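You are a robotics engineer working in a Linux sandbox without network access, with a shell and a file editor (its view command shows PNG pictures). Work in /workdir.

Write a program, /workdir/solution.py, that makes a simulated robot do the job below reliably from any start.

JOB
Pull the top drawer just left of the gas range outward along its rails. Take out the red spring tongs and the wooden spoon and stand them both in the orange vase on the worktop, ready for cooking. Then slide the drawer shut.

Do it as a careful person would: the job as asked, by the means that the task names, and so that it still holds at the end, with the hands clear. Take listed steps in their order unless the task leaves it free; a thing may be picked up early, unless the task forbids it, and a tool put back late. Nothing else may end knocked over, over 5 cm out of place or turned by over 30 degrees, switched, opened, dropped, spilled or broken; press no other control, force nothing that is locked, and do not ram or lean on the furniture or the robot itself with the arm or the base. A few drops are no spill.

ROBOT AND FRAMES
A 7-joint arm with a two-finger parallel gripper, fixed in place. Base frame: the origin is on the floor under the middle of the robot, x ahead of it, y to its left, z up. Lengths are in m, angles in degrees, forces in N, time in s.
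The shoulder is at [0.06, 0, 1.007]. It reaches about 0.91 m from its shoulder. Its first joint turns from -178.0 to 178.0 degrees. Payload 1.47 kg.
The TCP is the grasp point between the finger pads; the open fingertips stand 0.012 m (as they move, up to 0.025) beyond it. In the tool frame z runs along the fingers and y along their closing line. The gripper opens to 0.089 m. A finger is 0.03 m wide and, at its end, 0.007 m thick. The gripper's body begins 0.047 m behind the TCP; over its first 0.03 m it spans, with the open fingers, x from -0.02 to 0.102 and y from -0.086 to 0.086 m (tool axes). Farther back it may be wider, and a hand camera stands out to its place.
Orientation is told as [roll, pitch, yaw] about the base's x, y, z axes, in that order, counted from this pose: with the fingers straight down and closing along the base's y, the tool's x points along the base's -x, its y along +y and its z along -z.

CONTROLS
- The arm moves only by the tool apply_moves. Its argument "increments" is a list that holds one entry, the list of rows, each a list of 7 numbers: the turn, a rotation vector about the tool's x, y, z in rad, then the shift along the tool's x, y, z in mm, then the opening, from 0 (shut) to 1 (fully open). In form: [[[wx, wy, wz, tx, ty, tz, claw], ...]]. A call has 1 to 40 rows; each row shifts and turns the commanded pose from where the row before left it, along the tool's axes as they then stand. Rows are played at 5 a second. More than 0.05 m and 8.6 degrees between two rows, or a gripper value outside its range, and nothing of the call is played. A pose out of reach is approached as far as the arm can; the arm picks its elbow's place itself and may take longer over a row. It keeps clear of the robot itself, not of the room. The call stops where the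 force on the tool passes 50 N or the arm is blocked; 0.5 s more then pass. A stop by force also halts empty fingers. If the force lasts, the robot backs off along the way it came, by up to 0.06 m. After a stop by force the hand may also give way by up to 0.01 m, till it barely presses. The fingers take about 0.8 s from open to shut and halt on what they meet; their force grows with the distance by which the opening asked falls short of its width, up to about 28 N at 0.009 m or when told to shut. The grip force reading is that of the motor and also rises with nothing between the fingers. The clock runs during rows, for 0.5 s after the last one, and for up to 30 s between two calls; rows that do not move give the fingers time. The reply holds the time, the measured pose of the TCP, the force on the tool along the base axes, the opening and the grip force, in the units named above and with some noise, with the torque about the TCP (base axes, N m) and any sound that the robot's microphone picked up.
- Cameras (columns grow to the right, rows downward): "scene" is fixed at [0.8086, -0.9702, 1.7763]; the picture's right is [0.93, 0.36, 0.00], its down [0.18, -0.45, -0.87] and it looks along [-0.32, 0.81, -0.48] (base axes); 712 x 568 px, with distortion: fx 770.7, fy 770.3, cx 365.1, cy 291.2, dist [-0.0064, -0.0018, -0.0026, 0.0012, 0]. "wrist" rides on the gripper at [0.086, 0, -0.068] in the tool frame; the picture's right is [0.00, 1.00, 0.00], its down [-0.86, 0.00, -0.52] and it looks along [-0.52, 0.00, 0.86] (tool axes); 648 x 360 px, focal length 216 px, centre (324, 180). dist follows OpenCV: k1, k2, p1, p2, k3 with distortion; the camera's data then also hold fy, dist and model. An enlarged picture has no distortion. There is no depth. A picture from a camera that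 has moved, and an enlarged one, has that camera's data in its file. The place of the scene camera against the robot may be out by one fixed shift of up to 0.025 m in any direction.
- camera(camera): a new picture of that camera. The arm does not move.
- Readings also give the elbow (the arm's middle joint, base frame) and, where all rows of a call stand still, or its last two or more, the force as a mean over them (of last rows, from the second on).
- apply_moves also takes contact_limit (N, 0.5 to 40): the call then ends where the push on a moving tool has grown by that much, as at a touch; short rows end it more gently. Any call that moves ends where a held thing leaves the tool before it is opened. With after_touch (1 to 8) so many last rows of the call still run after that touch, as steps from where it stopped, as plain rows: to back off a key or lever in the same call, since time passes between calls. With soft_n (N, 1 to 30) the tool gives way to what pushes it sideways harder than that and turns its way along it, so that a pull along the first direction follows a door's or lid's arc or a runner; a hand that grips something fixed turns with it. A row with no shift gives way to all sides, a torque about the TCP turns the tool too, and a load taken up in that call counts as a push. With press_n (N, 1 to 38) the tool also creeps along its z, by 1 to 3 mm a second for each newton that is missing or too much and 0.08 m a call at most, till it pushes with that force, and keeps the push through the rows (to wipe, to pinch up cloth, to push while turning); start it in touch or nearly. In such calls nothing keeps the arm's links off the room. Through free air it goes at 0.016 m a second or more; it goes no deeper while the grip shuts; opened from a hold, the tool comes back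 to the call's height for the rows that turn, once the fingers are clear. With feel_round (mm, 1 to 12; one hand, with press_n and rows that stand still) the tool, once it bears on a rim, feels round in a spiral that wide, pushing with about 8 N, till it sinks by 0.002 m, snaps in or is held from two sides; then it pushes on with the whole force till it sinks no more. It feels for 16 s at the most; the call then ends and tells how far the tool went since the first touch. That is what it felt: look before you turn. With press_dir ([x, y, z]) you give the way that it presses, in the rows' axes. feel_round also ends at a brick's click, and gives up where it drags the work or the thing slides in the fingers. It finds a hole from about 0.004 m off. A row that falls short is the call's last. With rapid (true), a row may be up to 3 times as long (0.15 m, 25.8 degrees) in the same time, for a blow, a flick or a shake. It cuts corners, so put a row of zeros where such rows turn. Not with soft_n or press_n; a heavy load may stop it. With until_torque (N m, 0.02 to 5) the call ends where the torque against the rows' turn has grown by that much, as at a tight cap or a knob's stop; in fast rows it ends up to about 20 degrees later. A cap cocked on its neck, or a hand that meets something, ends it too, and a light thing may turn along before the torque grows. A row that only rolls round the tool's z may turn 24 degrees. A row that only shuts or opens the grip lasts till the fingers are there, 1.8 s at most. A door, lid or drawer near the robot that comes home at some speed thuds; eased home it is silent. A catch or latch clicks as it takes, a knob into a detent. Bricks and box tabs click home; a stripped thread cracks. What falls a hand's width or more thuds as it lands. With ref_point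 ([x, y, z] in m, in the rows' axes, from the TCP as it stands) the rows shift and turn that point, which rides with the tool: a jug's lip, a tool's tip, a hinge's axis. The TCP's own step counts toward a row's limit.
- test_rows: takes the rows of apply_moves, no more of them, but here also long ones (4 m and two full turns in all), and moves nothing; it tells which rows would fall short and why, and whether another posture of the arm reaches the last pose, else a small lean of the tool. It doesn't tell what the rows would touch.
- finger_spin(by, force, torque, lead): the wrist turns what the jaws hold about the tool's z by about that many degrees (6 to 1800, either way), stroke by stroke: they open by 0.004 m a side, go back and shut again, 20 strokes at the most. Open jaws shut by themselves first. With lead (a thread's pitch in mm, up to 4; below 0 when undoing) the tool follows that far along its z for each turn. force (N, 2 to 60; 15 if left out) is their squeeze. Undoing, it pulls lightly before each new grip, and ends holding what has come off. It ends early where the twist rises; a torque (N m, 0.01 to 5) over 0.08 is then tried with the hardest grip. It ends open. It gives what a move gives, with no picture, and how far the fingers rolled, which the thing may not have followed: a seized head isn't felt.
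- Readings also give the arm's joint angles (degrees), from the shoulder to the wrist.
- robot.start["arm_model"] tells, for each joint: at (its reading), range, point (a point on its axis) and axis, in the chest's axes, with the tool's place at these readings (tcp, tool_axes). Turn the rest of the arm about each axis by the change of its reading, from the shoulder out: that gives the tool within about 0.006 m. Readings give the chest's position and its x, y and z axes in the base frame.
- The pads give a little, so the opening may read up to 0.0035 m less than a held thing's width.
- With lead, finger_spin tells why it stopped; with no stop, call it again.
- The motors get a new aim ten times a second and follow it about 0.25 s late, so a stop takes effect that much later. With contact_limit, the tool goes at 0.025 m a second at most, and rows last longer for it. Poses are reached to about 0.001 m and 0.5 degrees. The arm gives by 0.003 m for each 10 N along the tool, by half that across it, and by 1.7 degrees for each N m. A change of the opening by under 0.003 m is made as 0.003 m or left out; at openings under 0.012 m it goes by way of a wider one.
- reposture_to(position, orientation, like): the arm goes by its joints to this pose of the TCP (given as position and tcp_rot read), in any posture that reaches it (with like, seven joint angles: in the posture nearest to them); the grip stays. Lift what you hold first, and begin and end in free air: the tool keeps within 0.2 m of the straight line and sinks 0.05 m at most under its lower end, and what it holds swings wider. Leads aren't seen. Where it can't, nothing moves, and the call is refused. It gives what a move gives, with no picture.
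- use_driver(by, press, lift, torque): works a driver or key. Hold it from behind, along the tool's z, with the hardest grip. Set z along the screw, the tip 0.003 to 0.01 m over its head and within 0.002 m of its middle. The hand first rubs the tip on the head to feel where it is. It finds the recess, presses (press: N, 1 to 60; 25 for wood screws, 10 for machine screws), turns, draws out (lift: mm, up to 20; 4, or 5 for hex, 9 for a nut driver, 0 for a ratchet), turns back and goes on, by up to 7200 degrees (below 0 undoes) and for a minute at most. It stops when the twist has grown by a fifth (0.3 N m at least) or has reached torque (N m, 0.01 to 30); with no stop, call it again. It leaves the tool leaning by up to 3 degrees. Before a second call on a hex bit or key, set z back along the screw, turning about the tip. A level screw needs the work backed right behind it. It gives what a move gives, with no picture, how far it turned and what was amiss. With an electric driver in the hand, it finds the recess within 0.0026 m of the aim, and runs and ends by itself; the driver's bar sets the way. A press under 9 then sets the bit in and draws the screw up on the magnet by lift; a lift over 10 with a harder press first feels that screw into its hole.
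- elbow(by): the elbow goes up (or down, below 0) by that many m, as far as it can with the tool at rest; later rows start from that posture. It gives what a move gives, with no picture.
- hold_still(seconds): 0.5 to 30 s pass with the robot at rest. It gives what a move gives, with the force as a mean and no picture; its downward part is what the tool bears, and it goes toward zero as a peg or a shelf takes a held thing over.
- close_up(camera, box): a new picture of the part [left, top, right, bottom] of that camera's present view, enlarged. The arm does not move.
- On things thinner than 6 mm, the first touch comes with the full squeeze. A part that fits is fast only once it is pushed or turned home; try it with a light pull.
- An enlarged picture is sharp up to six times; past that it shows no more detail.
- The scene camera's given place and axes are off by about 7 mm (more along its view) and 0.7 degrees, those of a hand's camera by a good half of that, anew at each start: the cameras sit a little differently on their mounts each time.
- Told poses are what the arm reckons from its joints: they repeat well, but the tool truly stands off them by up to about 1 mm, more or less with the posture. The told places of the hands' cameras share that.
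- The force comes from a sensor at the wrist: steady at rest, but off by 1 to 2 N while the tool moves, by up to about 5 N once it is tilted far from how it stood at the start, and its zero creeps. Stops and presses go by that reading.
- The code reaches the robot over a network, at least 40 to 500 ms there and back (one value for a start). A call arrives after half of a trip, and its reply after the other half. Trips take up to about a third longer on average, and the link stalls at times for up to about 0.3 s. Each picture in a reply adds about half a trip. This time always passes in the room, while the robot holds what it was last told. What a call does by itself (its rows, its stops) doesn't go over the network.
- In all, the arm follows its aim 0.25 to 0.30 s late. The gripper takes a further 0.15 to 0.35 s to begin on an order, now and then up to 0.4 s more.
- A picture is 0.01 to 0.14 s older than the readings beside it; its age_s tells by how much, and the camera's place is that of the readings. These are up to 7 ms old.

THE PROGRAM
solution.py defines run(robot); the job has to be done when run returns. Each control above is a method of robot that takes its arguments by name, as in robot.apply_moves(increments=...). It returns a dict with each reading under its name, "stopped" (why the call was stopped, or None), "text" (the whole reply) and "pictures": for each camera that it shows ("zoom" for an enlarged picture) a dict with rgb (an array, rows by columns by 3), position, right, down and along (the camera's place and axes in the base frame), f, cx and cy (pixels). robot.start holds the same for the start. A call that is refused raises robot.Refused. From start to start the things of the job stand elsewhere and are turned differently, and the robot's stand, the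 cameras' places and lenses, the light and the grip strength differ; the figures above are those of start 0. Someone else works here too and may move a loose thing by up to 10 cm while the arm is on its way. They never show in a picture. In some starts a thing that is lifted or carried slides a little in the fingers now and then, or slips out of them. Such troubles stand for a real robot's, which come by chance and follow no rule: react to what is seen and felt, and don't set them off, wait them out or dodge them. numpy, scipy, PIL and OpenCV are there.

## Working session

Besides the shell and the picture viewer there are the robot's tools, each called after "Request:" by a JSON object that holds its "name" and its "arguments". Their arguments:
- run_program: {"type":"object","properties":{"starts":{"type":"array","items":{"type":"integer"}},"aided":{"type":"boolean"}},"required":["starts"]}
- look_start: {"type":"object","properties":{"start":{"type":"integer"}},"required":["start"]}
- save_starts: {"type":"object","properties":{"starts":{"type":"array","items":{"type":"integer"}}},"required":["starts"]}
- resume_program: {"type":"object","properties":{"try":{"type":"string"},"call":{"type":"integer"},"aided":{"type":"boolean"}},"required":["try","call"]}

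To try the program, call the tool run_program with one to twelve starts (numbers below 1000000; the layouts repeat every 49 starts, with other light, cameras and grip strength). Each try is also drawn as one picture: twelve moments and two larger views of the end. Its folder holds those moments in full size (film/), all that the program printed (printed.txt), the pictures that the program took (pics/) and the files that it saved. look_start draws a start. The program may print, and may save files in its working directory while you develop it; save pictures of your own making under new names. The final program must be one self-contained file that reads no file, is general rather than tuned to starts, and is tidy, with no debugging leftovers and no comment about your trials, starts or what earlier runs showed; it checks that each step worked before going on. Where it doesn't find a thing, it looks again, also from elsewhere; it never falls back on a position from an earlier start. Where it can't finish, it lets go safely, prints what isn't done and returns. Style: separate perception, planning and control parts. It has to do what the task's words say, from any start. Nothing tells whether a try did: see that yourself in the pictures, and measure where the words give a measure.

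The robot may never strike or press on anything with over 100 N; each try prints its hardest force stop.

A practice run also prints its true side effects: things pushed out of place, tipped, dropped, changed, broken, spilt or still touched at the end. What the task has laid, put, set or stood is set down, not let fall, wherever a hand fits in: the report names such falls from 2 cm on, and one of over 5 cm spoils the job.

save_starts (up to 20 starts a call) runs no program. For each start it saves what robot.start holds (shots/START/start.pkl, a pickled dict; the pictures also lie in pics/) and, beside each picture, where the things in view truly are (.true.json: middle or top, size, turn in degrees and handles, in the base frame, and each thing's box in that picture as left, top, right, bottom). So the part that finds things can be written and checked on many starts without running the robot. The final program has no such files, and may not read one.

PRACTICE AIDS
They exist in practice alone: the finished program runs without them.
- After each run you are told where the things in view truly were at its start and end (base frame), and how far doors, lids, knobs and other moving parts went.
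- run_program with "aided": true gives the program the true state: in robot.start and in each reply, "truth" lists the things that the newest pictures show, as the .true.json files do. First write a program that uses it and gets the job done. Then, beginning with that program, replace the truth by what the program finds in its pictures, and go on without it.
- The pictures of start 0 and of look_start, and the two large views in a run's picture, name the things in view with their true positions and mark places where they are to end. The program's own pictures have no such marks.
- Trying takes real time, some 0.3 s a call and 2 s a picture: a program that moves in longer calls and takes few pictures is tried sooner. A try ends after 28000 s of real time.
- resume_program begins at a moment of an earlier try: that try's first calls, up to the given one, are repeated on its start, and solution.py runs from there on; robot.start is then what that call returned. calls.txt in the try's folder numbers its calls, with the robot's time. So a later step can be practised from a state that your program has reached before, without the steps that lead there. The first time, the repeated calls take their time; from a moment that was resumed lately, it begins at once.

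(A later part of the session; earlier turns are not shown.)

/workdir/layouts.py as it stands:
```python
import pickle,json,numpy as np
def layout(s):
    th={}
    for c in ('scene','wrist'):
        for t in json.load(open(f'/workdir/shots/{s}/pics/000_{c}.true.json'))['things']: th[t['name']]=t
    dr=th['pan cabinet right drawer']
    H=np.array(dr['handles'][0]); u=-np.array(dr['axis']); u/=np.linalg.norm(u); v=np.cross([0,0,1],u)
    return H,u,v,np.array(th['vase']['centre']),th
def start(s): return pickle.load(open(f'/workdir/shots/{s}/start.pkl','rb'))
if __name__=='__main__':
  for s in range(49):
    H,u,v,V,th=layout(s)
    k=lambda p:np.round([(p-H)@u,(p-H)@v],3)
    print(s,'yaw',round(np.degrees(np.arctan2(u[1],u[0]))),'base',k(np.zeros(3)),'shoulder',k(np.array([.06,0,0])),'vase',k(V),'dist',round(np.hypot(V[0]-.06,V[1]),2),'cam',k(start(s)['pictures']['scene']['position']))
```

```bash
cd /workdir; cat src/47_utensil_plans.py
```

```text
# ======================================================================
# Planning: the utensils
# ======================================================================

FINGERTIP_GAP = 0.001
PLAIN_COST = 7.0
HOVER_STEP = 3


class Grip(NamedTuple):
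    """The tool's pose in a lying utensil's frame, and the utensil's pose in the tool's frame once it is held."""
    tool: Pose
    held: Pose
    opening: float
    width: float
    firm: bool
    cost: float

    def loaded_shape(self, kind):
        return np.vstack([hand_shape(self.width), self.held.place(kind.shape)])


class Move(NamedTuple):
    """Taking a utensil up and putting it down.

    With no place to be laid, it is stood in the vase; with no way to carry it, it is dragged.
    """
    grip: Grip
    pick: Visit
    carry: list
    put: Visit
    laid: Thing


def holds(kind, place):
    """Where the jaws can close at this place along a utensil: offset, angle, opening, width, firmness and cost.

    The pads lie flat on one arm of the tongs, but meet both arms together only with their edges.
    """
    if kind is SPOON:
        return [(0.0, 0.0, 0.026, 0.012, True, 0.0)] if place < 0.21 else []
    spread = tongs_spread(place)
    both = [(0.0, 0.0, 2 * spread + 0.024, 0.018, False, 2.0)]
    single = [(side * spread, side * TONGS_SPLAY, min(0.006 + spread, 0.024), 0.005, True, 1200 * max(0.016 - spread, 0))
              for side in (-1, 1)]
    return both * (spread < 0.016) + single * (spread > 0.014)


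def utensil_grips(kind, places, tilts=(0, 10, 20, 30, 42), rolls=(0, 12, 24)):
    """Grips from above: tilted along the utensil, rolled about it, and with the camera on either side."""
    tilts, rolls = (np.radians(np.union1d(angles, np.negative(angles))) for angles in (tilts, rolls))
    grips = []
    for place, tilt, side, roll in product(map(float, places), tilts, (-1, 1), rolls):
        upright = tool_axes([-np.sin(tilt), 0, -np.cos(tilt)], [side, 0, 0])
        for offset, angle, opening, width, firm, cost in holds(kind, place):
            square, axes = turn(angle * UP) @ upright, turn(angle * UP) @ turn([roll, 0, 0]) @ upright
            corners = np.array([(x, y * (span / 2 + 0.007), fingertip_reach(span))
                                for x in (-0.015, 0.015) for y in (-1, 1) for span in (opening, width)]) @ axes.T
            depth = max(FINGERTIP_GAP - kind.rest - corners[:, 2].min(), 0.003) / -axes[2, 2]
            bite = (fingertip_reach(width) - depth) * np.cos(tilt) + 0.015 * abs(np.sin(tilt))
            if bite > 0.003:
                contact, lever = np.array([place, offset, 0]), abs(place - kind.balance)
                cost += (0.06 * tilt ** 2 / kind.rest + 4 * abs(roll) + 5 * lever + 30 * max(lever - 0.08, 0)
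                         + 300 * max(0.006 - bite, 0))
                grips.append(Grip(Pose(contact - depth * axes[:, 2], axes),
                                  Pose(contact - depth * square[:, 2], square).inverse(), opening, width, firm, cost))
    return sorted(grips, key=lambda grip: grip.cost)


def way_up(motion, thing, tool, shape, loaded):
    """A clear way from a grip on a lying utensil into free air, with its cost, or None.

    The tool rises a little, may then draw forward or aside and raise the near end, and climbs out.
    """
    kitchen = motion.kitchen
    ends = thing.ends
    far_end = ends[np.argmax(ends @ kitchen.u)]
    inward = -np.sign(kitchen.frame.to_local(tool.p)[1]) * kitchen.v
    choices = np.array(list(product((0.035, 0.016), (0, 0.03, 0.06, 0.09, 0.12, 0.16), (0, 0.025),
                                    np.radians((0, 18, 36) if loaded else (0,)), (0, 0.45, 1.0))))
    plainness = choices @ [-10, 3, 8, 1.0, 0.3] + 0.35
    rising, drawing, climbing = (np.clip((np.arange(13) - first) / count, 0, 1)[:, None]
                                 for first, count in ((0, 2), (2, 4), (6, 6)))
    top = WORKTOP_Z + (0.06 if loaded else 0.0)
    ignore = (thing.kind.name, thing.support)
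    start_gap = min(motion.path_gap([tool], shape, ignore=ignore), 0.008)
    best = None
    for batch in np.array_split(np.argsort(plainness), len(choices) // 12):
        if best and best[1] < plainness[batch[0]]:
            break
        rise, forward, aside, pitch, slant = choices[batch].T[..., None, None]
        turns = turn((drawing * pitch * kitchen.v).reshape(-1, 3)).reshape(len(batch), -1, 3, 3)
        climb = np.maximum(top - thing.level - rise, 0.06) * (1 if loaded else 0.7)
        p = (far_end + turns @ (tool.p - far_end) + rising * rise * UP
             + drawing * (aside * inward - forward * kitchen.u) + climbing * climb * (UP - slant * kitchen.u))
        R = turns @ tool.R
        gaps = motion.hand_gaps(p.reshape(-1, 3), R.reshape(-1, 3, 3), shape, ignore=ignore).reshape(len(batch), -1)
        needs = np.minimum(start_gap - 0.002 + 0.0015 * np.maximum(np.arange(13) - 3, 0), 0.007)
        needs[-1] = 0.02
        costs = plainness[batch] + 80 * np.maximum(0.02 - gaps[:, 4:].min(1), 0) + 1e3 * (gaps < needs).any(1)
        k = int(np.argmin(costs))
        if costs[k] < (best[1] if best else 1e3):
            best = [Pose(*pose) for pose in zip(p[k], R[k])], costs[k]
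    return best


def grip_gap(motion, thing, grip):
    """Clearance of the open hand at a grip, or a negative number if it cannot get there."""
    kitchen, tool = motion.kitchen, thing.pose.carry(grip.tool)
    if not motion.arm.may_reach(tool):
        return -1.0
    shape = hand_shape(grip.opening)
    points = tool.to_base(shape[:, :3])
    lowest = (points[:, 2] - shape[:, 3]).min() - thing.level
    own = (sphere_gaps(points, thing.spheres[:, :3], thing.spheres[:, 3]) - shape[:, 3]).min()
    if lowest < -0.002 or own < 0.001 or (points[shape[:, 2] < -0.03, 2] < thing.level + 0.03).any():
        return -1.0
    return (kitchen.gaps(points[None], ignore=(thing.kind.name, thing.support)) - shape[:, 3]).min()


def ground_visits(motion, thing, grip, taking):
    """Ways to take a lying utensil up, or to lay it down, with this grip."""
    gap = grip_gap(motion, thing, grip)
    if gap < 0.003:
        return []
    tool, empty, loaded = thing.pose.carry(grip.tool), hand_shape(grip.opening), grip.loaded_shape(thing.kind)
    empty_way = way_up(motion, thing, tool, empty, False)
    loaded_way = empty_way and way_up(motion, thing, tool, loaded, True)
    if not loaded_way:
        return []
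    cost = 120 * max(0.012 - gap, 0) + empty_way[1] + loaded_way[1]
    if taking:
        return motion.visits([empty_way[0][::-1]], [loaded_way[0]], empty, loaded, [cost], 24)
    return motion.visits([loaded_way[0][::-1]], [empty_way[0]], loaded, empty, [cost], 24)


def standing_ways(facing, slant, rooms):
    """For each room, a utensil's positions and axes from beside the vase's mouth, thin end first, to its floor.

    A room is three points: where the thin end enters the neck, where the utensil passes the neck in the end,
    and where it stands. The utensil enters along the slant.
    """
    entry, neck, foot = np.moveaxis(rooms, 1, 0)[:, :, None]
    hover = (VASE_TOP_Z + 0.025 - VASE_NECK_Z) / slant[2]
    backs, heights, shares = np.array([(0.09, hover, 0), (0.06, hover, 0), (0.03, hover, 0), (0, hover, 0), (0, 0.025, 0),
                                       (0, -0.01, 0), (0, 0, 0.3), (0, 0, 0.55), (0, 0, 0.8), (0, 0, 1)]).T[..., None]
    through = entry + shares ** 2 * (neck - entry)
    axis = unit(slant + np.minimum(1.6 * shares, 1) * (unit(through - foot) - slant))
    back = unit(axis * (axis @ facing)[..., None] - facing)
    reach = heights - shares * np.linalg.norm(through - foot, axis=-1, keepdims=True)
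    return through + reach * axis - backs * facing, np.stack([axis, np.cross(back, axis), back], -1)


def rooms_in_vase(kitchen, kind, facing):
    """The best rooms, each with its cost, for a utensil to lean toward the hand, away from it or to either side."""
    neck, floor = (np.array([*kitchen.vase[:2], z]) for z in (VASE_NECK_Z, VASE_FLOOR_Z))
    if kind is TONGS:
        return [(np.array([neck, neck + 0.003 * facing, floor - 0.015 * facing]), 0.0)]

    def ring(radius, count):
        return [radius * turn(angle * UP) @ facing for angle in np.arange(count) * 2 * np.pi / count]

    rooms = np.array(list(product([0 * UP, *ring(0.011, 6)], ring(0.016, 8), ring(0.026, 12)))) + [neck, neck, floor]
    lean = (rooms[:, 1] - rooms[:, 2]) @ np.column_stack([facing, np.cross(UP, facing)])
    costs = 25 * np.linalg.norm(rooms[:, 0] - neck, axis=1) + 10 * np.linalg.norm(rooms[:, 0] - rooms[:, 1], axis=1)
    others = np.vstack([kitchen.snags] + [thing.spheres for thing in kitchen.standing.values()])
    if len(others):
        fingers = hand_shape(0.026)[hand_shape(0.026)[:, 2] > -0.03]
        shape = np.vstack([kind.shape, Pose(np.array([0.195, 0, 0.019]), FINGERS_DOWN).place(fingers)])
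        p, R = standing_ways(facing, UP, rooms)
        points = shape[:, :3] @ np.swapaxes(R, -1, -2)[:, 2:] + p[:, 2:, None]
        gaps = sphere_gaps(points, others[:, :3], others[:, 3]) - shape[:, 3]
        low = shape[:, 0] < 0.04
        costs += 250 * np.maximum(0.009 - gaps[..., low].min((1, 2)), 0) + 120 * np.maximum(0.008 - gaps.min((1, 2)), 0)
    quarters = np.round(np.arctan2(lean[:, 1], lean[:, 0]) / (np.pi / 2)) % 4
    best = [np.argmin(np.where(quarters == quarter, costs, np.inf)) for quarter in range(4)]
    return [(rooms[k], costs[k]) for k in best]


def vase_rooms(motion, kind):
    """The directions in which the hand may face the vase, each with a room in it and the cost of both."""
    outward = unit((motion.kitchen.vase - motion.arm.shoulder) * [1, 1, 0])
    rooms = []
    for swing in np.radians(np.arange(-100, 101, 20)):
        facing = turn(swing * UP) @ outward
        rooms += [(facing, room, cost + 0.3 * swing ** 2) for room, cost in rooms_in_vase(motion.kitchen, kind, facing)]
    least = min(cost for _, _, cost in rooms)
    return [(facing, room, cost - least) for facing, room, cost in rooms]


def vase_visits(motion, kind, grip, rooms):
    """Ways to stand a held utensil in the vase, beside what stands there already and in the scene camera's sight."""
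    kitchen = motion.kitchen
    hand, opened, loaded = hand_shape(grip.width), hand_shape(grip.opening), grip.loaded_shape(kind)
    toward = -unit(unit((kitchen.vase - motion.arm.shoulder) * [1, 1, 0]) + kitchen.u)
    tool, standing = grip.held.inverse(), tuple(kitchen.standing)
    options = []
    for (facing, room, cost), lean in product(rooms, (0.0, 0.25, 0.5)):
        poses = [Pose(*pose) for pose in zip(*(part[0] for part in standing_ways(facing, unit(UP + lean * toward), room[None])))]
        way = [pose.carry(tool) for pose in poses]
        clear = way[-1].shifted(0.035 * poses[-1].R[:, 2])
        away = [way[-1]] + [clear.shifted(rise * UP - back * facing)
                            for back, rise in ((0, 0), (0.03, 0), (0.055, 0), (0.08, 0.02))]
        gap = min(motion.path_gap(way, hand, ignore=standing), motion.path_gap(away, opened, ignore=standing),
                  motion.path_gap(way, loaded, ignore=("vase", "worktop", *standing)) - 0.01,
                  motion.path_gap(way[:HOVER_STEP + 1], loaded, ignore=standing) + 0.002)
        if gap < 0.003:
            continue
        nudge = min(motion.path_gap(way + away[:2], hand), motion.path_gap(way[:HOVER_STEP + 1], loaded))
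        if nudge > -0.004:
            options.append((cost + 100 * max(0.012 - min(gap, nudge), 0) + 1.5 * lean, way, away))
    costs, ways_in, ways_out = zip(*sorted(options, key=lambda option: option[0])[:30]) if options else ((), (), ())
    visits = motion.visits(ways_in, ways_out, loaded, opened, costs, 6) if options else []
    if not visits:
        return []
    watched = kitchen.vase + np.arange(0.03, 0.3, 0.04)[:, None] * UP
    hidden = motion.hidden_share(np.array([visit.postures[HOVER_STEP] for visit in visits]), hand, watched)
    return sorted((visit._replace(cost=visit.cost + 1.5 * share) for visit, share in zip(visits, hidden)),
                  key=lambda visit: visit.cost)


def exposure(motion, way, kind, grip):
    """How far a carried utensil travels where neither the drawer nor the worktop would catch it."""
    kitchen = motion.kitchen
    q = np.concatenate([np.linspace(first, second, 8) for first, second in zip(way, way[1:])])
    p, R = motion.arm.tool_at(q)
    u, v, z = kitchen.frame.to_local(p + R @ grip.held.to_base([kind.balance, 0, 0])).T
    caught = (u > 0.1 - kitchen.pull) & (v > -0.16) & (v < np.where(u > 0.03, 0.3, 0.16)) & (z < 1.35)
    return (np.linalg.norm(np.diff([u, v, z]), axis=0) * ~caught[1:]).sum()


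def best_move(motion, now, kind, choices, laid=None):
    """The cheapest of (grip, picks, puts) between which a clear way exists, or None."""
    pairs = [(grip.cost + pick.cost + put.cost + 0.6 * np.linalg.norm(pick.last - put.first)
              + 0.1 * np.linalg.norm(pick.first - now), grip, pick, put)
             for grip, picks, puts in choices for pick in picks[:12] for put in puts[:40]]
    best = None
    for cost, grip, pick, put in sorted(pairs, key=lambda pair: pair[0])[:10]:
        if best and best[0] < cost:
            break
        carry = motion.route(pick.last, put.first, grip.loaded_shape(kind))
        if carry:
            detour = np.linalg.norm(np.diff(carry, axis=0), axis=1).sum() - np.linalg.norm(pick.last - put.first)
            cost += 0.6 * detour + 4 * exposure(motion, carry, kind, grip)
            if not best or cost < best[0]:
                best = cost, Move(grip, pick, carry, put, laid)
    return best


def lying_gap(kitchen, thing):
    spheres = thing.spheres
    return (kitchen.gaps(spheres[None, :, :3], ignore=(thing.kind.name, thing.support)) - spheres[:, 3]).min()


def places_in_front(kitchen, thing):
    """Places at the drawer's front to which a utensil can be dragged along its floor, the freest first."""
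    if thing.support != "floor":
        return []
    straight = kitchen.angle + np.pi * (thing.pose.R[:, 0] @ kitchen.u < 0)
    middle = thing.ends.mean(0)
    places = []
    for short, aside in product((0, 0.03, 0.06, 0.09), (0, -0.015, 0.015, -0.03, 0.03, 0.045)):
        v = kitchen.frame.to_local(middle)[1] + aside
        goal = kitchen.at(TRAY_U + 0.02 + short + thing.kind.length / 2 - kitchen.pull, v, middle[2])
        laid = Thing.lying(thing.kind, goal, straight, thing.level)
        gaps = [lying_gap(kitchen, Thing(thing.kind, pose)) for pose in between(thing.pose, laid.pose, 5)]
        gain = (middle - goal) @ kitchen.u + (abs(v - aside) > 0.11) * (abs(v - aside) - abs(v))
        if gain > 0.028 and min(gaps) > min(lying_gap(kitchen, thing), 0.006) - 0.002:
            places.append((20 * short + 4 * abs(aside) + 12 * max(abs(v) - 0.07, 0)
                           + 40 * max(0.02 - gaps[-1], 0), laid))
    return sorted(places, key=lambda place: place[0])


def drag_move(motion, now, thing, grip, laid):
    """The cost and the move that drag a utensil along the drawer's floor, or None."""
    gap = min(grip_gap(motion, thing, grip), grip_gap(motion, laid, grip))
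    if gap < 0.003:
        return None
    shape = hand_shape(grip.opening)
    first, last = thing.pose.carry(grip.tool), laid.pose.carry(grip.tool)
    drag = [first, *between(first, last, 7)]
    coming, going = way_up(motion, thing, first, shape, False), way_up(motion, laid, last, shape, False)
    if not (coming and going) or motion.path_gap(drag, shape, ignore=(thing.kind.name, "floor")) < 0.003:
        return None
    cost = 120 * max(0.012 - gap, 0) + coming[1] + going[1] + grip.cost
    visits = motion.visits([coming[0][::-1]], [drag + going[0]], shape, shape, [cost], 24)
    if not visits:
        return None
    visit = min(visits, key=lambda visit: visit.cost + 0.1 * np.linalg.norm(visit.first - now))
    return visit.cost, Move(grip, visit._replace(way_out=drag), None, visit._replace(way_out=going[0]), laid)


def places_on_worktop(motion, thing):
    """Free places on the worktop to lay a utensil, the handiest first."""
    kitchen, kind = motion.kitchen, thing.kind
    along = thing.pose.R[:, 0]
    places = []
    for u, v, angle in product((0.05, 0.09, 0.13, 0.19, 0.25), np.arange(-0.15, 0.26, 0.05), np.arange(12) * np.pi / 6):
        laid = Thing.lying(kind, kitchen.at(u, v, 0), kitchen.angle + angle, WORKTOP_Z)
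        foot, head = kitchen.frame.to_local(laid.ends)[:, 0]
        gap = lying_gap(kitchen, laid)
        if gap > 0.025 and head > 0.045 and foot > (-0.05 if kind is SPOON else 0.03):
            reach = np.linalg.norm(laid.ends.mean(0) - motion.arm.shoulder)
            places.append((8 * max(reach - 0.5, 0) + 0.4 * (1 - along @ laid.pose.R[:, 0]) + 25 * max(0.07 - gap, 0)
                           + 15 * max(0.03 - foot, 0), laid))
    return sorted(places, key=lambda place: place[0])


class UtensilPlanner:
    """Plans how one utensil gets into the vase: at once, or after it is laid where it can be gripped better."""

    def __init__(self, motion, kind):
        self.motion, self.kind = motion, kind
        self.standing_grips = utensil_grips(kind, (0.19, 0.20) if kind is SPOON else (0.195, 0.205, 0.25))
        self.moving_grips = utensil_grips(kind, np.arange(0.015, 0.26, 0.02))
        self.rooms, self.stands = [], {}

    def widen(self):
        """Adds the grips that lie between the usual ones."""
        more = utensil_grips(self.kind, np.arange(0.015, 0.26, 0.01), (5, 15, 25, 36, 48), (0, 7, 18, 30))
        self.moving_grips = sorted(self.moving_grips + more, key=lambda grip: grip.cost)

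    def _stands(self, grip):
        key = tuple(np.round([*grip.held.p, *grip.held.R[:, 0]], 2))
        if key not in self.stands:
            self.stands[key] = vase_visits(self.motion, self.kind, grip, self.rooms)
        return self.stands[key]

    def _picks(self, thing, grips):
        """The grips that can take the utensil as it lies, each with its ways to do so."""
        for grip in grips:
            picks = ground_visits(self.motion, thing, grip, True)
            if picks:
                yield grip, picks

    def _standing_choices(self, thing, enough, grips):
        choices = ((grip, picks, self._stands(grip)) for grip, picks in self._picks(thing, grips))
        return list(islice((choice for choice in choices if choice[2]), enough))

    def direct(self, now, thing):
        """The cost and the move that stand the utensil in the vase, or None."""
        return best_move(self.motion, now, self.kind, self._standing_choices(thing, 10, self.standing_grips))

    def _standing_cost(self, laid):
        """Roughly what it costs to stand the utensil in the vase once it lies at this place."""
        plain = [grip for grip in self.standing_grips if abs(grip.tool.R[1, 2]) < 0.1 and grip.cost < 3]
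        return min((grip.cost + picks[0].cost + stands[0].cost
                    for grip, picks, stands in self._standing_choices(laid, 2, plain)), default=np.inf)

    def drag(self, now, thing):
        """The move that drags the utensil toward the drawer's front, with its cost and that of the rest, or None."""
        places = places_in_front(self.motion.kitchen, thing)
        grips = [grip for grip in self.moving_grips if places and grip_gap(self.motion, thing, grip) > 0.003]
        for _, laid in places:
            moves = filter(None, (drag_move(self.motion, now, thing, grip, laid) for grip in grips))
            move = min(islice(moves, 5), key=lambda move: move[0], default=None)
            if move:
                return move[0] + min(self._standing_cost(laid) + 2, PLAIN_COST + 1), move[1]
        return None

    def relay(self, now, thing):
        """The move that lays the utensil on the worktop, with its cost and that of the rest, or None."""
        takes = list(islice(self._picks(thing, [grip for grip in self.moving_grips if grip.firm]), 6))
        if not takes:
            return None
        moves = []
        for cost, laid in places_on_worktop(self.motion, thing):
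            if all(grip_gap(self.motion, laid, grip) < 0.003 for grip, _ in takes):
                continue
            cost += self._standing_cost(laid)
            if cost == np.inf:
                continue
            choices = [(grip, picks, ground_visits(self.motion, laid, grip, False)) for grip, picks in takes]
            move = best_move(self.motion, now, self.kind, choices, laid)
            if move:
                moves.append((move[0] + cost + 2, move[1]))
                if len(moves) == 3:
                    break
        return min(moves, key=lambda move: move[0], default=None)

    def shun(self, grip):
        """Makes a grip that has failed less likely to be chosen again."""
        for grips in (self.standing_grips, self.moving_grips):
            grips[:] = sorted((other._replace(cost=other.cost + 2) if other.tool is grip.tool else other for other in grips),
                              key=lambda other: other.cost)

    def next_move(self, now, thing):
        """The plainest sure move: into the vase, else forward in the drawer, else onto the worktop."""
        self.rooms, self.stands = vase_rooms(self.motion, self.kind), {}
        cost, move = self.direct(now, thing) or (np.inf, None)
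        if thing.support == "floor" or not move:
            for plan in (self.drag, self.relay):
                if cost > PLAIN_COST:
                    cost, move = min((cost, move), plan(now, thing) or (cost, move), key=lambda option: option[0])
        return move


def stand_held(motion, now, kind, grip):
    """The move that stands a utensil in the vase which is in the hand already, or None."""
    stands = vase_visits(motion, kind, grip, vase_rooms(motion, kind))
    move = best_move(motion, now, kind, [(grip, [Visit(now[None], [], [], 0)], stands)])
    return move and move[1]


def lay_held(motion, now, thing, grip):
    """The move that lays a utensil on the worktop which is in the hand already, or None."""
    tips = grip.tool.place(hand_shape(grip.opening))
    rise = max(-thing.kind.rest - (tips[:, 2] - tips[:, 3]).min(), 0)
    for _, place in places_on_worktop(motion, thing)[:60]:
        laid = Thing(thing.kind, place.pose.shifted(rise * UP))
        move = best_move(motion, now, thing.kind,
                         [(grip, [Visit(now[None], [], [], 0)], ground_visits(motion, laid, grip, False))], laid)
        if move:
            return move[1]
    return None
```

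```bash
cd /workdir; cat src/70_job.py
```

```text
# ======================================================================
# Control: the job
# ======================================================================

class Job:
    """The steps of the job, each with its checks and its way of recovering."""

    def __init__(self, robot):
        self.hand = Hand(robot)
        self.cameras = Cameras(robot, self.hand)
        self.home = self.hand.q
        self.kitchen = self.motion = None

    # ------------------------------------------------------------------ moving about

    def insist(self, went_well, complaint=None):
        if not went_well:
            raise Mishap(complaint or self.hand.stopped)

    def go_to(self, posture):
        way = self.motion.route(self.hand.q, posture, hand_shape(self.hand.width))
        self.insist(way, "there is no clear way")
        self.insist(self.hand.swing(way))

    def rest_of(self, way):
        """The poses of a way that are still ahead of the tool."""
        nearest = int(np.argmin([np.linalg.norm(pose.p - self.hand.pose.p) for pose in way]))
        return way[min(nearest + 1, len(way) - 1):]

    def finish_way(self, way):
        """Goes on to the end of a way, whatever stopped the hand before."""
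        return any(self.hand.glide(self.rest_of(way), step=0.02) for _ in range(2))

    def tour(self, lookouts):
        """Takes the hand camera to each of the lookouts that it can reach, pausing there."""
        for eyes, points in lookouts:
            frame = self.kitchen.frame
            way = plan_view(self.motion, self.hand.q, frame.to_base(eyes), frame.to_base(points), self.hand.width)
            if way and self.hand.swing(way):
                yield

    def withdraw(self):
        """Takes the hand back to where it started, clear of everything."""
        try:
            self.go_to(self.home)
        except Mishap as mishap:
            print("The arm stays where it is:", mishap)

    # ------------------------------------------------------------------ finding things

    def survey(self):
        """Finds the furniture and the vase: roughly from afar, then exactly from over the worktop's corner."""
        for angle in np.radians([0, -35, 35]):
            if angle:
                self.hand.swing([self.hand.q, self.home + angle * np.eye(7)[0]])
            views = [self.cameras.scene(), self.cameras.wrist()]
            vase = next((vase for vase in map(find_vase, views) if vase is not None), None)
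            if vase is not None:
                self.kitchen = Kitchen(find_kitchen(views, vase)[0], vase, doubt=0.05)
                self.motion = Motion(self.hand.arm, self.kitchen, views[0].camera.p)
                if self.measure_kitchen():
                    offset, match = scene_camera_offset(self.cameras.scene(), self.kitchen.vase)
                    if match < 0.6:
                        offset, match = scene_camera_offset(views[0], self.kitchen.vase)
                    self.cameras.scene_offset = offset
                    return
                self.withdraw()
        raise Trouble("the worktop with the vase was not found")

    def measure_kitchen(self):
        kitchen, vases, edges_seen = self.kitchen, [], False
        for _ in self.tour(corner_lookouts(kitchen)):
            calibrated = self.cameras.calibrate_wrist()
            view = self.cameras.wrist()
            vase, match = fit_vase(view, kitchen.vase, 0.1)
            if match > 0.5:
                vases = [other for other in vases if np.linalg.norm(other - vase) < 0.012] + [vase]
                kitchen.vase = np.mean(vases, 0)
            view.cover_vase(kitchen.vase)
            place, clarity = fit_kitchen(view, kitchen.place, 0.06)
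            if clarity.min() > 0.4:
                kitchen.move_to(place)
                kitchen.doubt, edges_seen = 0.0, True
                if calibrated and len(vases) > 1 and kitchen.frame.to_local(view.camera.p)[0] > 0.025:
                    break
        return bool(vases) and edges_seen

    def track_vase(self, view):
        """Follows the vase in a picture; tells how far it has moved, or None if it does not show."""
        vase, match = fit_vase(view, self.kitchen.vase, 0.01)
        if match < 0.5:
            vase, match = fit_vase(view, self.kitchen.vase, 0.12)
        if match < 0.5:
            return None
        moved = np.linalg.norm(vase - self.kitchen.vase)
        if moved > 0.004:
            self.kitchen.move_vase(vase)
        return moved

    def look_over(self, support, wanted):
        """Notes what lies in the drawer or on the worktop, looking from more places while something is missing."""
        kitchen = self.kitchen
        before = {name: thing for name, thing in kitchen.lying.items() if thing.support == support}
        elsewhere = (set(kitchen.lying) - set(before) - {wanted.name}) | set(kitchen.standing)
        if support == "floor":
            kinds, lookouts = (TONGS, SPOON, TURNER), drawer_lookouts(kitchen)
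        else:
            kinds, lookouts = (TONGS, SPOON), worktop_lookouts(kitchen, before.get(wanted.name))
        kinds = [kind for kind in kinds if kind.name not in elsewhere]
        needed = {kind.name for kind in kinds if support == "floor" or kind is wanted}
        views, found = [], {}
        for _ in self.tour(lookouts):
            views.append(self.cameras.wrist())
            if support == "floor":
                kitchen.pull = measure_pull(views[-1], kitchen, 0.03) or kitchen.pull
            views[-1].cover_kitchen(kitchen)
            found = find_each(kinds, views, lambda views, kind: find_lying(views, kind, kitchen, support))
            if needed <= set(found) or (wanted.name in found and len(views) > 1):
                break
        if wanted.name in before:
            del kitchen.lying[wanted.name]
        kitchen.lying.update(found)
        return found.get(wanted.name)

    def find(self, kind):
        """The utensil as it lies now, or None if it stands in the vase; looked for first where it was last."""
        self.track_vase(self.cameras.scene(self.kitchen.vase))
        self.hand.set_width(FULL_OPENING)
        last = self.kitchen.lying.get(kind.name)
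        for support in ("worktop", "floor") if last and last.support == "worktop" else ("floor", "worktop"):
            thing = self.look_over(support, kind)
            if thing:
                return thing
        if not self.check_vase(kind):
            raise Trouble(f"the {kind.name} cannot be found")
        return None

    def check_vase(self, wanted):
        """Notes how the utensils stand in the vase, and forgets any that is not there; True if the wanted one is."""
        kitchen, found = self.kitchen, {}
        kinds = [kind for kind in (TONGS, SPOON) if kind.name in kitchen.standing or kind is wanted]
        self.hand.set_width(FULL_OPENING)
        views = []
        for _ in self.tour(vase_lookouts(kitchen, self.hand.arm.shoulder)):
            pair = [self.cameras.scene(kitchen.vase), self.cameras.wrist()]
            if self.track_vase(pair[0]) is None:
                self.track_vase(pair[1])
            for view in pair:
                view.cover_vase(kitchen.vase)
            views += pair
            found = find_each(kinds, views, lambda views, kind: find_standing(views, kind, kitchen.vase))
            if len(found) == len(kinds):
                break
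        if views:
            kitchen.standing = found
        return wanted.name in kitchen.standing

    # ------------------------------------------------------------------ the drawer

    def open_drawer(self):
        self.slide_drawer(min(DRAWER_TRAVEL - 0.01, widest_pull(self.kitchen, 0.004)))
        if self.kitchen.pull < 0.08:
            raise Trouble("the drawer would not open")

    def shut_drawer(self):
        self.slide_drawer(0.0)
        if self.kitchen.pull > 0:
            raise Trouble("the drawer would not shut")

    def slide_drawer(self, goal):
        """Slides the drawer to the goal by its handle, or by its front board where the handle is out of reach."""
        kitchen, hand = self.kitchen, self.hand
        for _ in range(6):
            if abs(kitchen.pull - goal) <= (0.015 if goal else 0):
                return
            plans = [plan_slide(self.motion, hand.q, bar_grips(kitchen), BAR_OPENING, goal, ("bar",))]
            if not plans[0] or abs(plans[0].goal - goal) > 0.01:
                plans.append(plan_slide(self.motion, hand.q, front_grips(kitchen), FRONT_OPENING, goal, ("front",)))
            plan = min(filter(None, plans), key=lambda plan: abs(plan.goal - goal), default=None)
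            try:
                self.insist(plan, "no grip is within reach")
                self.slide_once(plan)
            except Mishap as mishap:
                print("The drawer:", mishap)

    def slide_once(self, plan):
        kitchen, hand = self.kitchen, self.hand
        hand.set_width(plan.opening)
        self.go_to(plan.posture)
        try:
            self.insist(hand.glide([plan.grip.backed(0.03)], step=0.02) and hand.glide([plan.grip], contact_limit=8))
            hand.set_width(0)
            self.insist(0.007 < hand.width < plan.opening - 0.012, "it is not between the fingers")
            start, gripped = kitchen.pull, hand.pose
            lag = 0.004 * np.sign(plan.goal - start)
            slid = hand.glide([gripped.shifted((start - (plan.goal or 0.02) - lag) * kitchen.u)], step=0.016)
            home = slid and plan.goal == 0 and self.press_home()
            kitchen.pull = max(start + (gripped.p - hand.pose.p) @ kitchen.u - lag, 0.001)
            if home and kitchen.pull < 0.015:
                kitchen.pull = 0.0
        finally:
            hand.set_width(plan.opening)
            hand.glide([hand.pose.backed(0.07)])

    def press_home(self):
        """Eases the drawer in till it stops; True once a harder push takes it no farther."""
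        hand = self.hand
        for attempt, force in enumerate((10, 16, 24, 32)):
            before = hand.pose.p
            stopped = not hand.shift(0.035 * self.kitchen.u, step=0.004, contact_limit=force)
            if attempt and stopped and (hand.pose.p - before) @ self.kitchen.u < 0.003:
                return True
        return False

    # ------------------------------------------------------------------ the utensils

    def bring_to_vase(self, kind):
        """Moves the utensil, by as many grips as that takes, till it is seen standing in the vase."""
        planner, unplanned = UtensilPlanner(self.motion, kind), 0
        for _ in range(12):
            thing = self.find(kind)
            if not thing:
                return
            move = planner.next_move(self.hand.q, thing)
            if not move:
                unplanned += 1
                if unplanned == 3:
                    raise Trouble(f"no grip on the {kind.name} is within reach")
                if unplanned == 1:
                    planner.widen()
                continue
            try:
                self.carry_out(thing, move)
            except Mishap as mishap:
                print(f"The {kind.name}: {mishap}")
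                planner.shun(move.grip)
                if self.hand.holding:
                    self.set_aside(thing, move.grip)
            if kind.name in self.kitchen.standing:
                return
        raise Trouble(f"the {kind.name} would not go into the vase")

    def carry_out(self, thing, move):
        self.take(thing, move)
        if not move.carry:
            return self.drag(move)
        self.lift(thing, move)
        if move.laid:
            return self.lay(move)
        self.stand(thing.kind, move)
        self.insist(self.check_vase(thing.kind), "it does not stand in the vase")

    def take(self, thing, move):
        """Goes down to the utensil till the fingertips touch what it lies on, and closes the jaws."""
        hand, grip, way = self.hand, move.grip, move.pick.way_in
        hand.set_width(grip.opening)
        self.go_to(move.pick.first)
        self.insist(self.motion.can_follow(hand.q, way + move.pick.way_out, hand_shape(grip.opening)),
                    "the arm cannot follow the way")
        self.aim(thing, grip)
        above = sum(pose.p[2] > way[-1].p[2] + 0.03 for pose in way)
        try:
            self.insist(hand.glide(way[:above], contact_limit=10))
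            aside = self.aim(thing, grip)
            down = [pose.shifted(aside) for pose in way[above - 1:]]
            hand.glide([*down, down[-1].shifted(-0.005 * UP)], contact_limit=3)
            self.insist(hand.pose.p[2] < down[-1].p[2] + 0.005, "the fingers met something on their way down")
            hand.shift(0.0006 * UP)
            hand.set_width(0)
            self.check_hold(grip)
        except Mishap:
            hand.set_width(grip.opening)
            self.finish_way(way[::-1])
            raise
        del self.kitchen.lying[thing.kind.name]

    def aim(self, thing, grip):
        """Checks that the utensil still lies where it was seen, and tells the shift that centres the jaws on it."""
        view, tongs = self.cameras.wrist(), self.kitchen.lying.get(TONGS.name)
        view.cover_kitchen(self.kitchen)
        if tongs and thing.kind is not TONGS:
            view.cover_tongs(tongs.pose)
        place = np.array([np.clip(grip.tool.p[0], 0, thing.kind.length), 0, 0])
        sighting = fit_lying(Matcher(thing.kind, [view]), thing, 0.008, place[0])
        if sighting.shown < 16:
            return np.zeros(3)
        along, across, _ = thing.pose.to_local(sighting.pose.to_base(place)) - place
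        turned = np.linalg.norm(turn_between(thing.pose.R, sighting.pose.R))
        self.insist(sighting.sure and abs(along) < 0.018 and abs(across) < 0.008 and turned < 0.07,
                    "it does not lie where it was seen")
        aside = across * thing.pose.R[:, 1]
        return aside if grip_gap(self.motion, Thing(thing.kind, thing.pose.shifted(aside)), grip) > 0.002 else aside / 3

    def check_hold(self, grip):
        self.insist(0.4 * grip.width < self.hand.width < 1.3 * grip.width + 0.004, "it is not between the fingers")

    def let_go(self, grip, laid, way_out):
        self.hand.set_width(grip.opening)
        self.finish_way(way_out)
        self.kitchen.lying[laid.kind.name] = laid

    def drag(self, move):
        self.hand.glide([pose.shifted(0.002 * UP) for pose in move.pick.way_out[1:]], contact_limit=8)
        self.let_go(move.grip, move.laid, move.pick.way_out + move.put.way_out)

    def lift(self, thing, move):
        """Lifts the utensil into free air; if it is caught on the way, puts it back."""
        hand, way = self.hand, move.pick.way_out
        if hand.glide(way[1:], contact_limit=10):
            return self.check_hold(move.grip)
        reason = hand.stopped
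        hand.rest(0.5)
        if hand.holding:
            hand.glide(self.rest_of(way[::-1]), contact_limit=6)
            self.let_go(move.grip, thing, move.pick.way_in[::-1])
        else:
            self.finish_way(way)
        raise Mishap(reason)

    def carry(self, move):
        self.insist(self.hand.swing([self.hand.q, *move.carry[1:]]))
        self.insist(self.hand.holding, "it is not between the fingers")

    def lay(self, move):
        hand, way = self.hand, move.put.way_in
        self.carry(move)
        self.insist(self.motion.can_follow(hand.q, way, hand_shape(move.grip.width)), "the arm cannot follow the way")
        if hand.glide(way[:-2], step=0.02):
            hand.glide([*way[-2:], way[-1].shifted(-0.008 * UP)], contact_limit=5)
        if hand.holding and hand.pose.p[2] > way[-1].p[2] + 0.015:
            self.finish_way(way[::-1])
            raise Mishap("something is in the way of laying it down")
        self.let_go(move.grip, move.laid, move.put.way_out)

    def held_now(self, kind, grip, scene):
        """The grip with the utensil's pose in it as the cameras show that."""
        tool, views = self.hand.pose, [scene, self.cameras.wrist()]
        for view in views:
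            view.cover_kitchen(self.kitchen)
        sighting = fit_held(views, kind, tool, grip.held)
        if not sighting.sure:
            return grip
        held = tool.inverse().carry(sighting.pose)
        return grip._replace(held=held, tool=held.inverse())

    def set_aside(self, thing, grip):
        """Lays a utensil that is still in the hand on the worktop or, failing that, on whatever is under it."""
        for _ in range(3):
            seen = self.held_now(thing.kind, grip, self.cameras.scene(self.kitchen.vase))
            move = next(filter(None, (lay_held(self.motion, self.hand.q, thing, option) for option in (seen, grip))), None)
            try:
                self.insist(move, "there is no place to lay it")
                return self.lay(move)
            except Mishap as mishap:
                print(f"The {thing.kind.name}: {mishap}")
                if not self.hand.holding:
                    return
        self.hand.shift(-0.5 * UP, contact_limit=4)
        self.hand.set_width(grip.opening)
        self.hand.glide([self.hand.pose.backed(0.08)], contact_limit=8)

    def stand(self, kind, move):
        """Stands the held utensil in the vase, planning anew after each try that does not reach its floor."""
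        gripped, self.kitchen.snags = move.grip, np.zeros((0, 4))
        for attempt in range(6):
            grip, done = self.try_to_stand(kind, move, gripped, 0.016 if attempt < 3 else 0.035)
            if done:
                return
            move = stand_held(self.motion, self.hand.q, kind, grip)
            self.insist(move, "it cannot be stood in the vase as it is held")
        raise Mishap("it does not reach the vase's floor")

    def try_to_stand(self, kind, move, gripped, tolerance):
        """One try at the vase; tells the grip as it was last seen, and whether the utensil was left standing."""
        hand, kitchen, grip, planned_vase = self.hand, self.kitchen, move.grip, self.kitchen.vase
        self.carry(move)
        way = move.put.way_in
        moved = self.track_vase(self.cameras.scene(kitchen.vase))
        if (moved or 0) > 0.015 or not self.motion.can_follow(hand.q, way, hand_shape(grip.width)):
            return grip, False
        for _ in range(3):
            self.insist(hand.glide(self.rest_of(way[:HOVER_STEP + 1]), step=0.02))
            scene = self.cameras.scene(kitchen.vase)
            self.track_vase(scene)
            grip = self.held_now(kind, gripped, scene)
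            way = [tool.carry(move.grip.held).shifted(kitchen.vase - planned_vase).carry(grip.held.inverse())
                   for tool in move.put.way_in]
            if not (self.motion.path_gap(way, hand_shape(grip.width)) > 0
                    and self.motion.can_follow(hand.q, way[HOVER_STEP:], hand_shape(grip.width))):
                return grip, False
            if np.linalg.norm(way[HOVER_STEP].to_base(grip.held.p) - hand.pose.to_base(grip.held.p)) < 0.01:
                break
        last = way[-1].carry(grip.held)
        hand.glide([*way[HOVER_STEP:], way[-1].shifted(-0.015 * last.R[:, 0])], contact_limit=3)
        self.insist(hand.holding, "it is not between the fingers")
        grip = self.held_now(kind, gripped, self.cameras.scene(kitchen.vase))
        standing = hand.pose.carry(grip.held)
        passing = standing.p + standing.R[:, 0] * (VASE_NECK_Z - standing.p[2]) / standing.R[2, 0]
        if standing.p[2] < VASE_FLOOR_Z + tolerance and np.linalg.norm((passing - kitchen.vase)[:2]) < 0.033:
            hand.set_width(grip.opening)
            kitchen.standing[kind.name] = Thing(kind, standing)
            away = move.put.way_out
            self.finish_way([hand.pose.shifted(pose.p - away[0].p) for pose in away])
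            return grip, True
        kitchen.snags = np.vstack([kitchen.snags, [*standing.p, 0.008]])
        self.insist(self.finish_way(way[::-1]))
        return grip, False


def run(robot):
    job, undone = Job(robot), {}

    def attempt(what, step, *arguments):
        try:
            step(*arguments)
            undone.pop(what, None)
        except Trouble as trouble:
            undone[what] = f"{what} ({trouble})"
        return what not in undone

    if attempt("the whole job", job.survey):
        if attempt("opening the drawer and standing the utensils in the vase", job.open_drawer):
            for kind in 2 * (TONGS, SPOON):
                if kind.name not in job.kitchen.standing:
                    attempt(f"standing the {kind.name} in the vase", job.bring_to_vase, kind)
        attempt("shutting the drawer", job.shut_drawer)
        job.withdraw()
    print("Not done: " + "; ".join(undone.values()) if undone
          else "Done: the tongs and the spoon stand in the vase, and the drawer is shut.")
```

```bash
cd /workdir; cat dev/spy.py dev/p9.py dev/lib.py dev/states.py; ls runs | tail -60
```

```text
import pickle as _pickle, time as _time
_LOG=[]
def log(*a): _LOG.append(' '.join(str(x) for x in a))
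class Spy:
    """dev only: logs every call"""
    def __init__(s,robot):
        s._r=robot; s.start=robot.start; s.Refused=robot.Refused; s.log=[('start',{},robot.start)]; s.truth={}; s._t(robot.start); s.n=0; s.cpu=_time.process_time()
    def _t(s,rep):
        for t in rep.get('truth',[]) or []: s.truth[t['name']]=t
    def __getattr__(s,name):
        f=getattr(s._r,name)
        def g(**kw):
            cpu=_time.process_time()-s.cpu
            try: rep=f(**kw)
            except s.Refused as e:
                log('  REFUSED',name,e,np.round(kw.get('like',[]),0)); raise
            s.cpu=_time.process_time()
            s.n+=1; s._t(rep); s.log.append((name,kw,rep))
            if 'position' in rep and name not in('camera','close_up'):
                log('  #%d %s t%.0f'%(s.n,name[:5],rep['t']),'cpu%.0f'%cpu if cpu>2 else '',rep['position'],'F',rep['force'],'w',rep['grip_width'],'q',np.round(rep['joint angles']).astype(int).tolist(),('dq%.0f'%np.abs(np.array(kw['like'])-rep['joint angles']).max()) if 'like' in kw else '',{k:v for k,v in kw.items() if k in('contact_limit','soft_n')} or '','STOP '+rep['stopped'][:110] if rep['stopped'] else '',[l for l in rep['text'].split('\n') if 'sound' in l or 'heard' in l] or '')
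            return rep
        return g
    def save(s):
        _pickle.dump(s.log,open('log.pkl','wb')); open('calls.log','w').write('\n'.join(_LOG)+'\n')

# ---- dev tracing only (truth is read for the log, never used by the program)
def true_thing(T,kind):
    t=T.get(kind.name)
    if not t: return None
    a=np.radians(t['yaw']); c=np.array(t['centre'])
    if kind is TONGS:
        h=np.array(t['handles'][0]); s=np.sign((h-c)@heading(a+np.pi/2))
        c=c+s*.0125*heading(a+np.pi/2)-.009*heading(a)
    return Thing.lying(kind,c,a,WORKTOP_Z if c[2]>.9 else TRAY_FLOOR_Z)
def gdesc(g):
    c=g.tool.p+g.tool.R[:,2]*g.tool.p[2]/-g.tool.R[2,2]; z=g.held.R[:,0]
    return 'L%.0f t%.0f c%d r%.0f'%(c[0]*1e3,np.degrees(np.arcsin(-z[2])),np.sign(z[0]),np.degrees(np.arccos(np.clip(g.tool.R[:,1]@g.held.R[1],-1,1))))
def mm(x): return np.round(np.array(x)*1000).astype(int).tolist()
_print=print
def print(*a,**k): log('PRINT',*a); _print(*a,end=' | ')
def _wrap(cls,name,after=None,before=None):
    f=getattr(cls,name)
    def g(s,*a,**k):
        log('>',name,*([before(s,*a)] if before else []))
        try: r=f(s,*a,**k)
        except (Mishap,Trouble) as e: log('<',name,'RAISES',e); raise
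        if after:
            try: log('<',name,after(s,r,*a))
            except Exception as e: log('<',name,'logerr',repr(e))
        return r
    setattr(cls,name,g)
def _T(s): return s.hand.robot.truth
def _a_survey(s,r):
    k=s.kitchen; d=_T(s)['pan cabinet right drawer']; u=-unit(d['axis'])
    return 'kitchen err',mm(k.frame.to_local(d['handles'][0])[:2]),round(np.degrees(np.cross(u,k.u)[2]),2),'vase',mm((k.vase-_T(s)['vase']['centre'])[:2]),'cam',mm(s.cameras.wrist_error),'scene',mm(s.cameras.scene_offset)
def _a_look(s,r,support,wanted):
    k=s.kitchen; out=[support,'pull %.3f true %.3f'%(k.pull,_T(s)['pan cabinet right drawer']['now'])]
    for n,th in k.lying.items():
        t=true_thing(_T(s),th.kind); e=t.pose.to_local(th.ends)-[[0,0,0],[th.kind.length,0,0]]
        out.append('%s %s tilt%s at %s'%(n[:3],mm([e[0,0],e[0,1],e[1,1]]),_T(s)[n]['tilt'],np.round(k.frame.to_local(t.ends)[:,:2].ravel(),2).tolist()))
    return 'FOUND' if r else 'NONE',out
def _b_carry(s,thing,move):
    d=('stand' if not move.laid else 'lay' if move.carry else 'drag')+' '+gdesc(move.grip); _print(thing.kind.name[0].upper()+':'+d.split(' c')[0],end=' '); return thing.kind.name,d,'cost %.1f %.1f'%(move.pick.cost,move.put.cost)
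def _a_held(s,r,kind,grip,scene):
    tool=s.hand.pose; p=tool.carry(r.held); t=_T(s)[kind.name]
    return 'UNSURE' if r is grip else '','foot moved',mm(r.held.p-grip.held.p),'foot-vase',mm(p.p-s.kitchen.vase),'true handle in model',mm(p.to_local(t['handles'][0])),'true foot z',t['foot_top_z'][0]
def _a_check(s,r,*a):
    k=s.kitchen; return [(n[:3],'foot',mm(th.pose.p-k.vase),'handle',mm(th.pose.to_local(_T(s)[n]['handles'][0])),_T(s)[n]['foot_top_z']) for n,th in k.standing.items()]
_wrap(Job,'survey',_a_survey); _wrap(Job,'look_over',_a_look); _wrap(Job,'carry_out',None,_b_carry); _wrap(Job,'held_now',_a_held); _wrap(Job,'check_vase',_a_check)
_wrap(Job,'aim',lambda s,r,*a:mm(r)); _wrap(Job,'track_vase',lambda s,r,*a:(r and round(r,3),mm((s.kitchen.vase-_T(s)['vase']['centre'])[:2])))
_wrap(Job,'slide_once',lambda s,r,p:'goal %.3f pull %.3f'%(p.goal,s.kitchen.pull)); _wrap(Job,'try_to_stand',lambda s,r,*a:(r[1],r[1] or _print('(retry)',end=' '))[0])
for _n in ('lift','lay','drag','set_aside','withdraw','press_home'): _wrap(Job,_n)
_STATES=[]
def _state(what,k,q,**more):
    pl=lambda D:{n:(t.pose.p,t.pose.R) for n,t in D.items()}
    _STATES.append(dict(what=what,place=k.place,vase=k.vase,pull=k.pull,lying=pl(k.lying),standing=pl(k.standing),snags=k.snags,q=q,line=len(_LOG),**more))
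_nm=UtensilPlanner.next_move
def _nm2(s,now,thing):
    _state('move',s.motion.kitchen,now,kind=thing.kind.name); r=_nm(s,now,thing); _STATES[-1]['ok']=bool(r); return r
UtensilPlanner.next_move=_nm2
_sh=stand_held
def stand_held(m,now,kind,grip):
    _state('held',m.kitchen,now,kind=kind.name,grip=(tuple(grip.tool),tuple(grip.held),*grip[2:])); r=_sh(m,now,kind,grip); _STATES[-1]['ok']=bool(r); return r
_run=run
def run(robot):
    robot=Spy(robot)
    try: _run(robot)
    except Exception:
        import traceback; log(traceback.format_exc()); _print(traceback.format_exc()[-700:])
    finally: robot.save(); _pickle.dump(_STATES,open('states.pkl','wb'))
import sys,glob,pickle,os,json
sys.path.insert(0,'/workdir')
_src=''.join(open(f).read() for f in sorted(glob.glob('/workdir/src/*.py')))
exec(compile(_src,'/tmp/all.py','exec'))
open('/tmp/all.py','w').write(_src)
from layouts import layout, start as start_of
def true_kitchen(s):
    H,u,v,V,_=layout(s%49); return Kitchen([H[0],H[1],np.arctan2(u[1],u[0])],np.array([V[0],V[1],WORKTOP_Z]))
def pics(run):
    L=pickle.load(open(f'/workdir/runs/{run}/log.pkl','rb')); T={}; out=[]; last={}
    for n,(c,kw,rep) in enumerate(L):
        for t in rep.get('truth',[]) or []: T[t['name']]=t
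        last={**last,**rep}
        for name,p in (rep.get('pictures') or {}).items():
            out.append((n,name,p,last,dict(T)))
    return out
def save(name,im): cv2.imwrite(name,np.ascontiguousarray(im[...,::-1]) if im.ndim==3 else im)
def tagged(run):
    """pictures of a run with the TAG that preceded them: (tag,cam,picture,readings,truth,n)"""
    tags=[l.split()[1] for l in open(f'/workdir/runs/{run}/calls.log') if l.startswith('TAG')]
    P=[p for p in pics(run) if p[0]>0]
    return tags,P
def tool_of(st):
    R=Rotation.from_euler('xyz',st['tcp_rot'],degrees=True).as_matrix()@FINGERS_DOWN; return Pose(np.array(st['position']),R)
def gam(im,g=.6): return (255*(np.asarray(im)/255)**g).astype(np.uint8)
def grid(ims,cols):
    h=max(i.shape[0] for i in ims); w=max(i.shape[1] for i in ims); ims=[np.pad(i,((0,h-i.shape[0]),(0,w-i.shape[1]),(0,0))) for i in ims]
    ims+=[ims[0]*0]*(-len(ims)%cols); return np.vstack([np.hstack(ims[i:i+cols]) for i in range(0,len(ims),cols)])
exec(open('/workdir/dev/cases.py').read())
KINDS={k.name:k for k in (TONGS,SPOON,TURNER)}
def states(run): return pickle.load(open(f'/workdir/runs/{run}/states.pkl','rb'))
def restore(run,S):
    s=int(run.split('start')[1]); st=start_of(s%49); k=Kitchen(S['place'],S['vase']); k.pull=S['pull']; k.snags=S['snags']
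    k.lying={n:Thing(KINDS[n],Pose(*p)) for n,p in S['lying'].items()}; k.standing={n:Thing(KINDS[n],Pose(*p)) for n,p in S['standing'].items()}
    m=Motion(Arm(st),k,np.array(st['pictures']['scene']['position'])); g=S.get('grip')
    return k,m,S['q'],KINDS[S['kind']],g and Grip(Pose(*g[0]),Pose(*g[1]),*g[2:])
004_start0
005_start9
006_start9
007_start32
008_start44
009_start13
009_start14
009_start18
009_start26
010_start0
010_start1
010_start17
010_start20
010_start24
010_start25
010_start26
010_start3
010_start34
010_start4
010_start41
010_start45
011_start1
012_start1
012_start14
013_start14
013_start2
013_start20
013_start25
013_start26
013_start34
013_start37
013_start41
013_start43
013_start5
013_start6
013_start7
014_start57
014_start59
014_start60
014_start61
014_start64
014_start65
014_start68
014_start70
014_start71
014_start72
014_start76
014_start77
015_start107
015_start112
015_start118
015_start124
015_start127
015_start128
015_start129
015_start131
015_start133
015_start135
015_start139
015_start141
```

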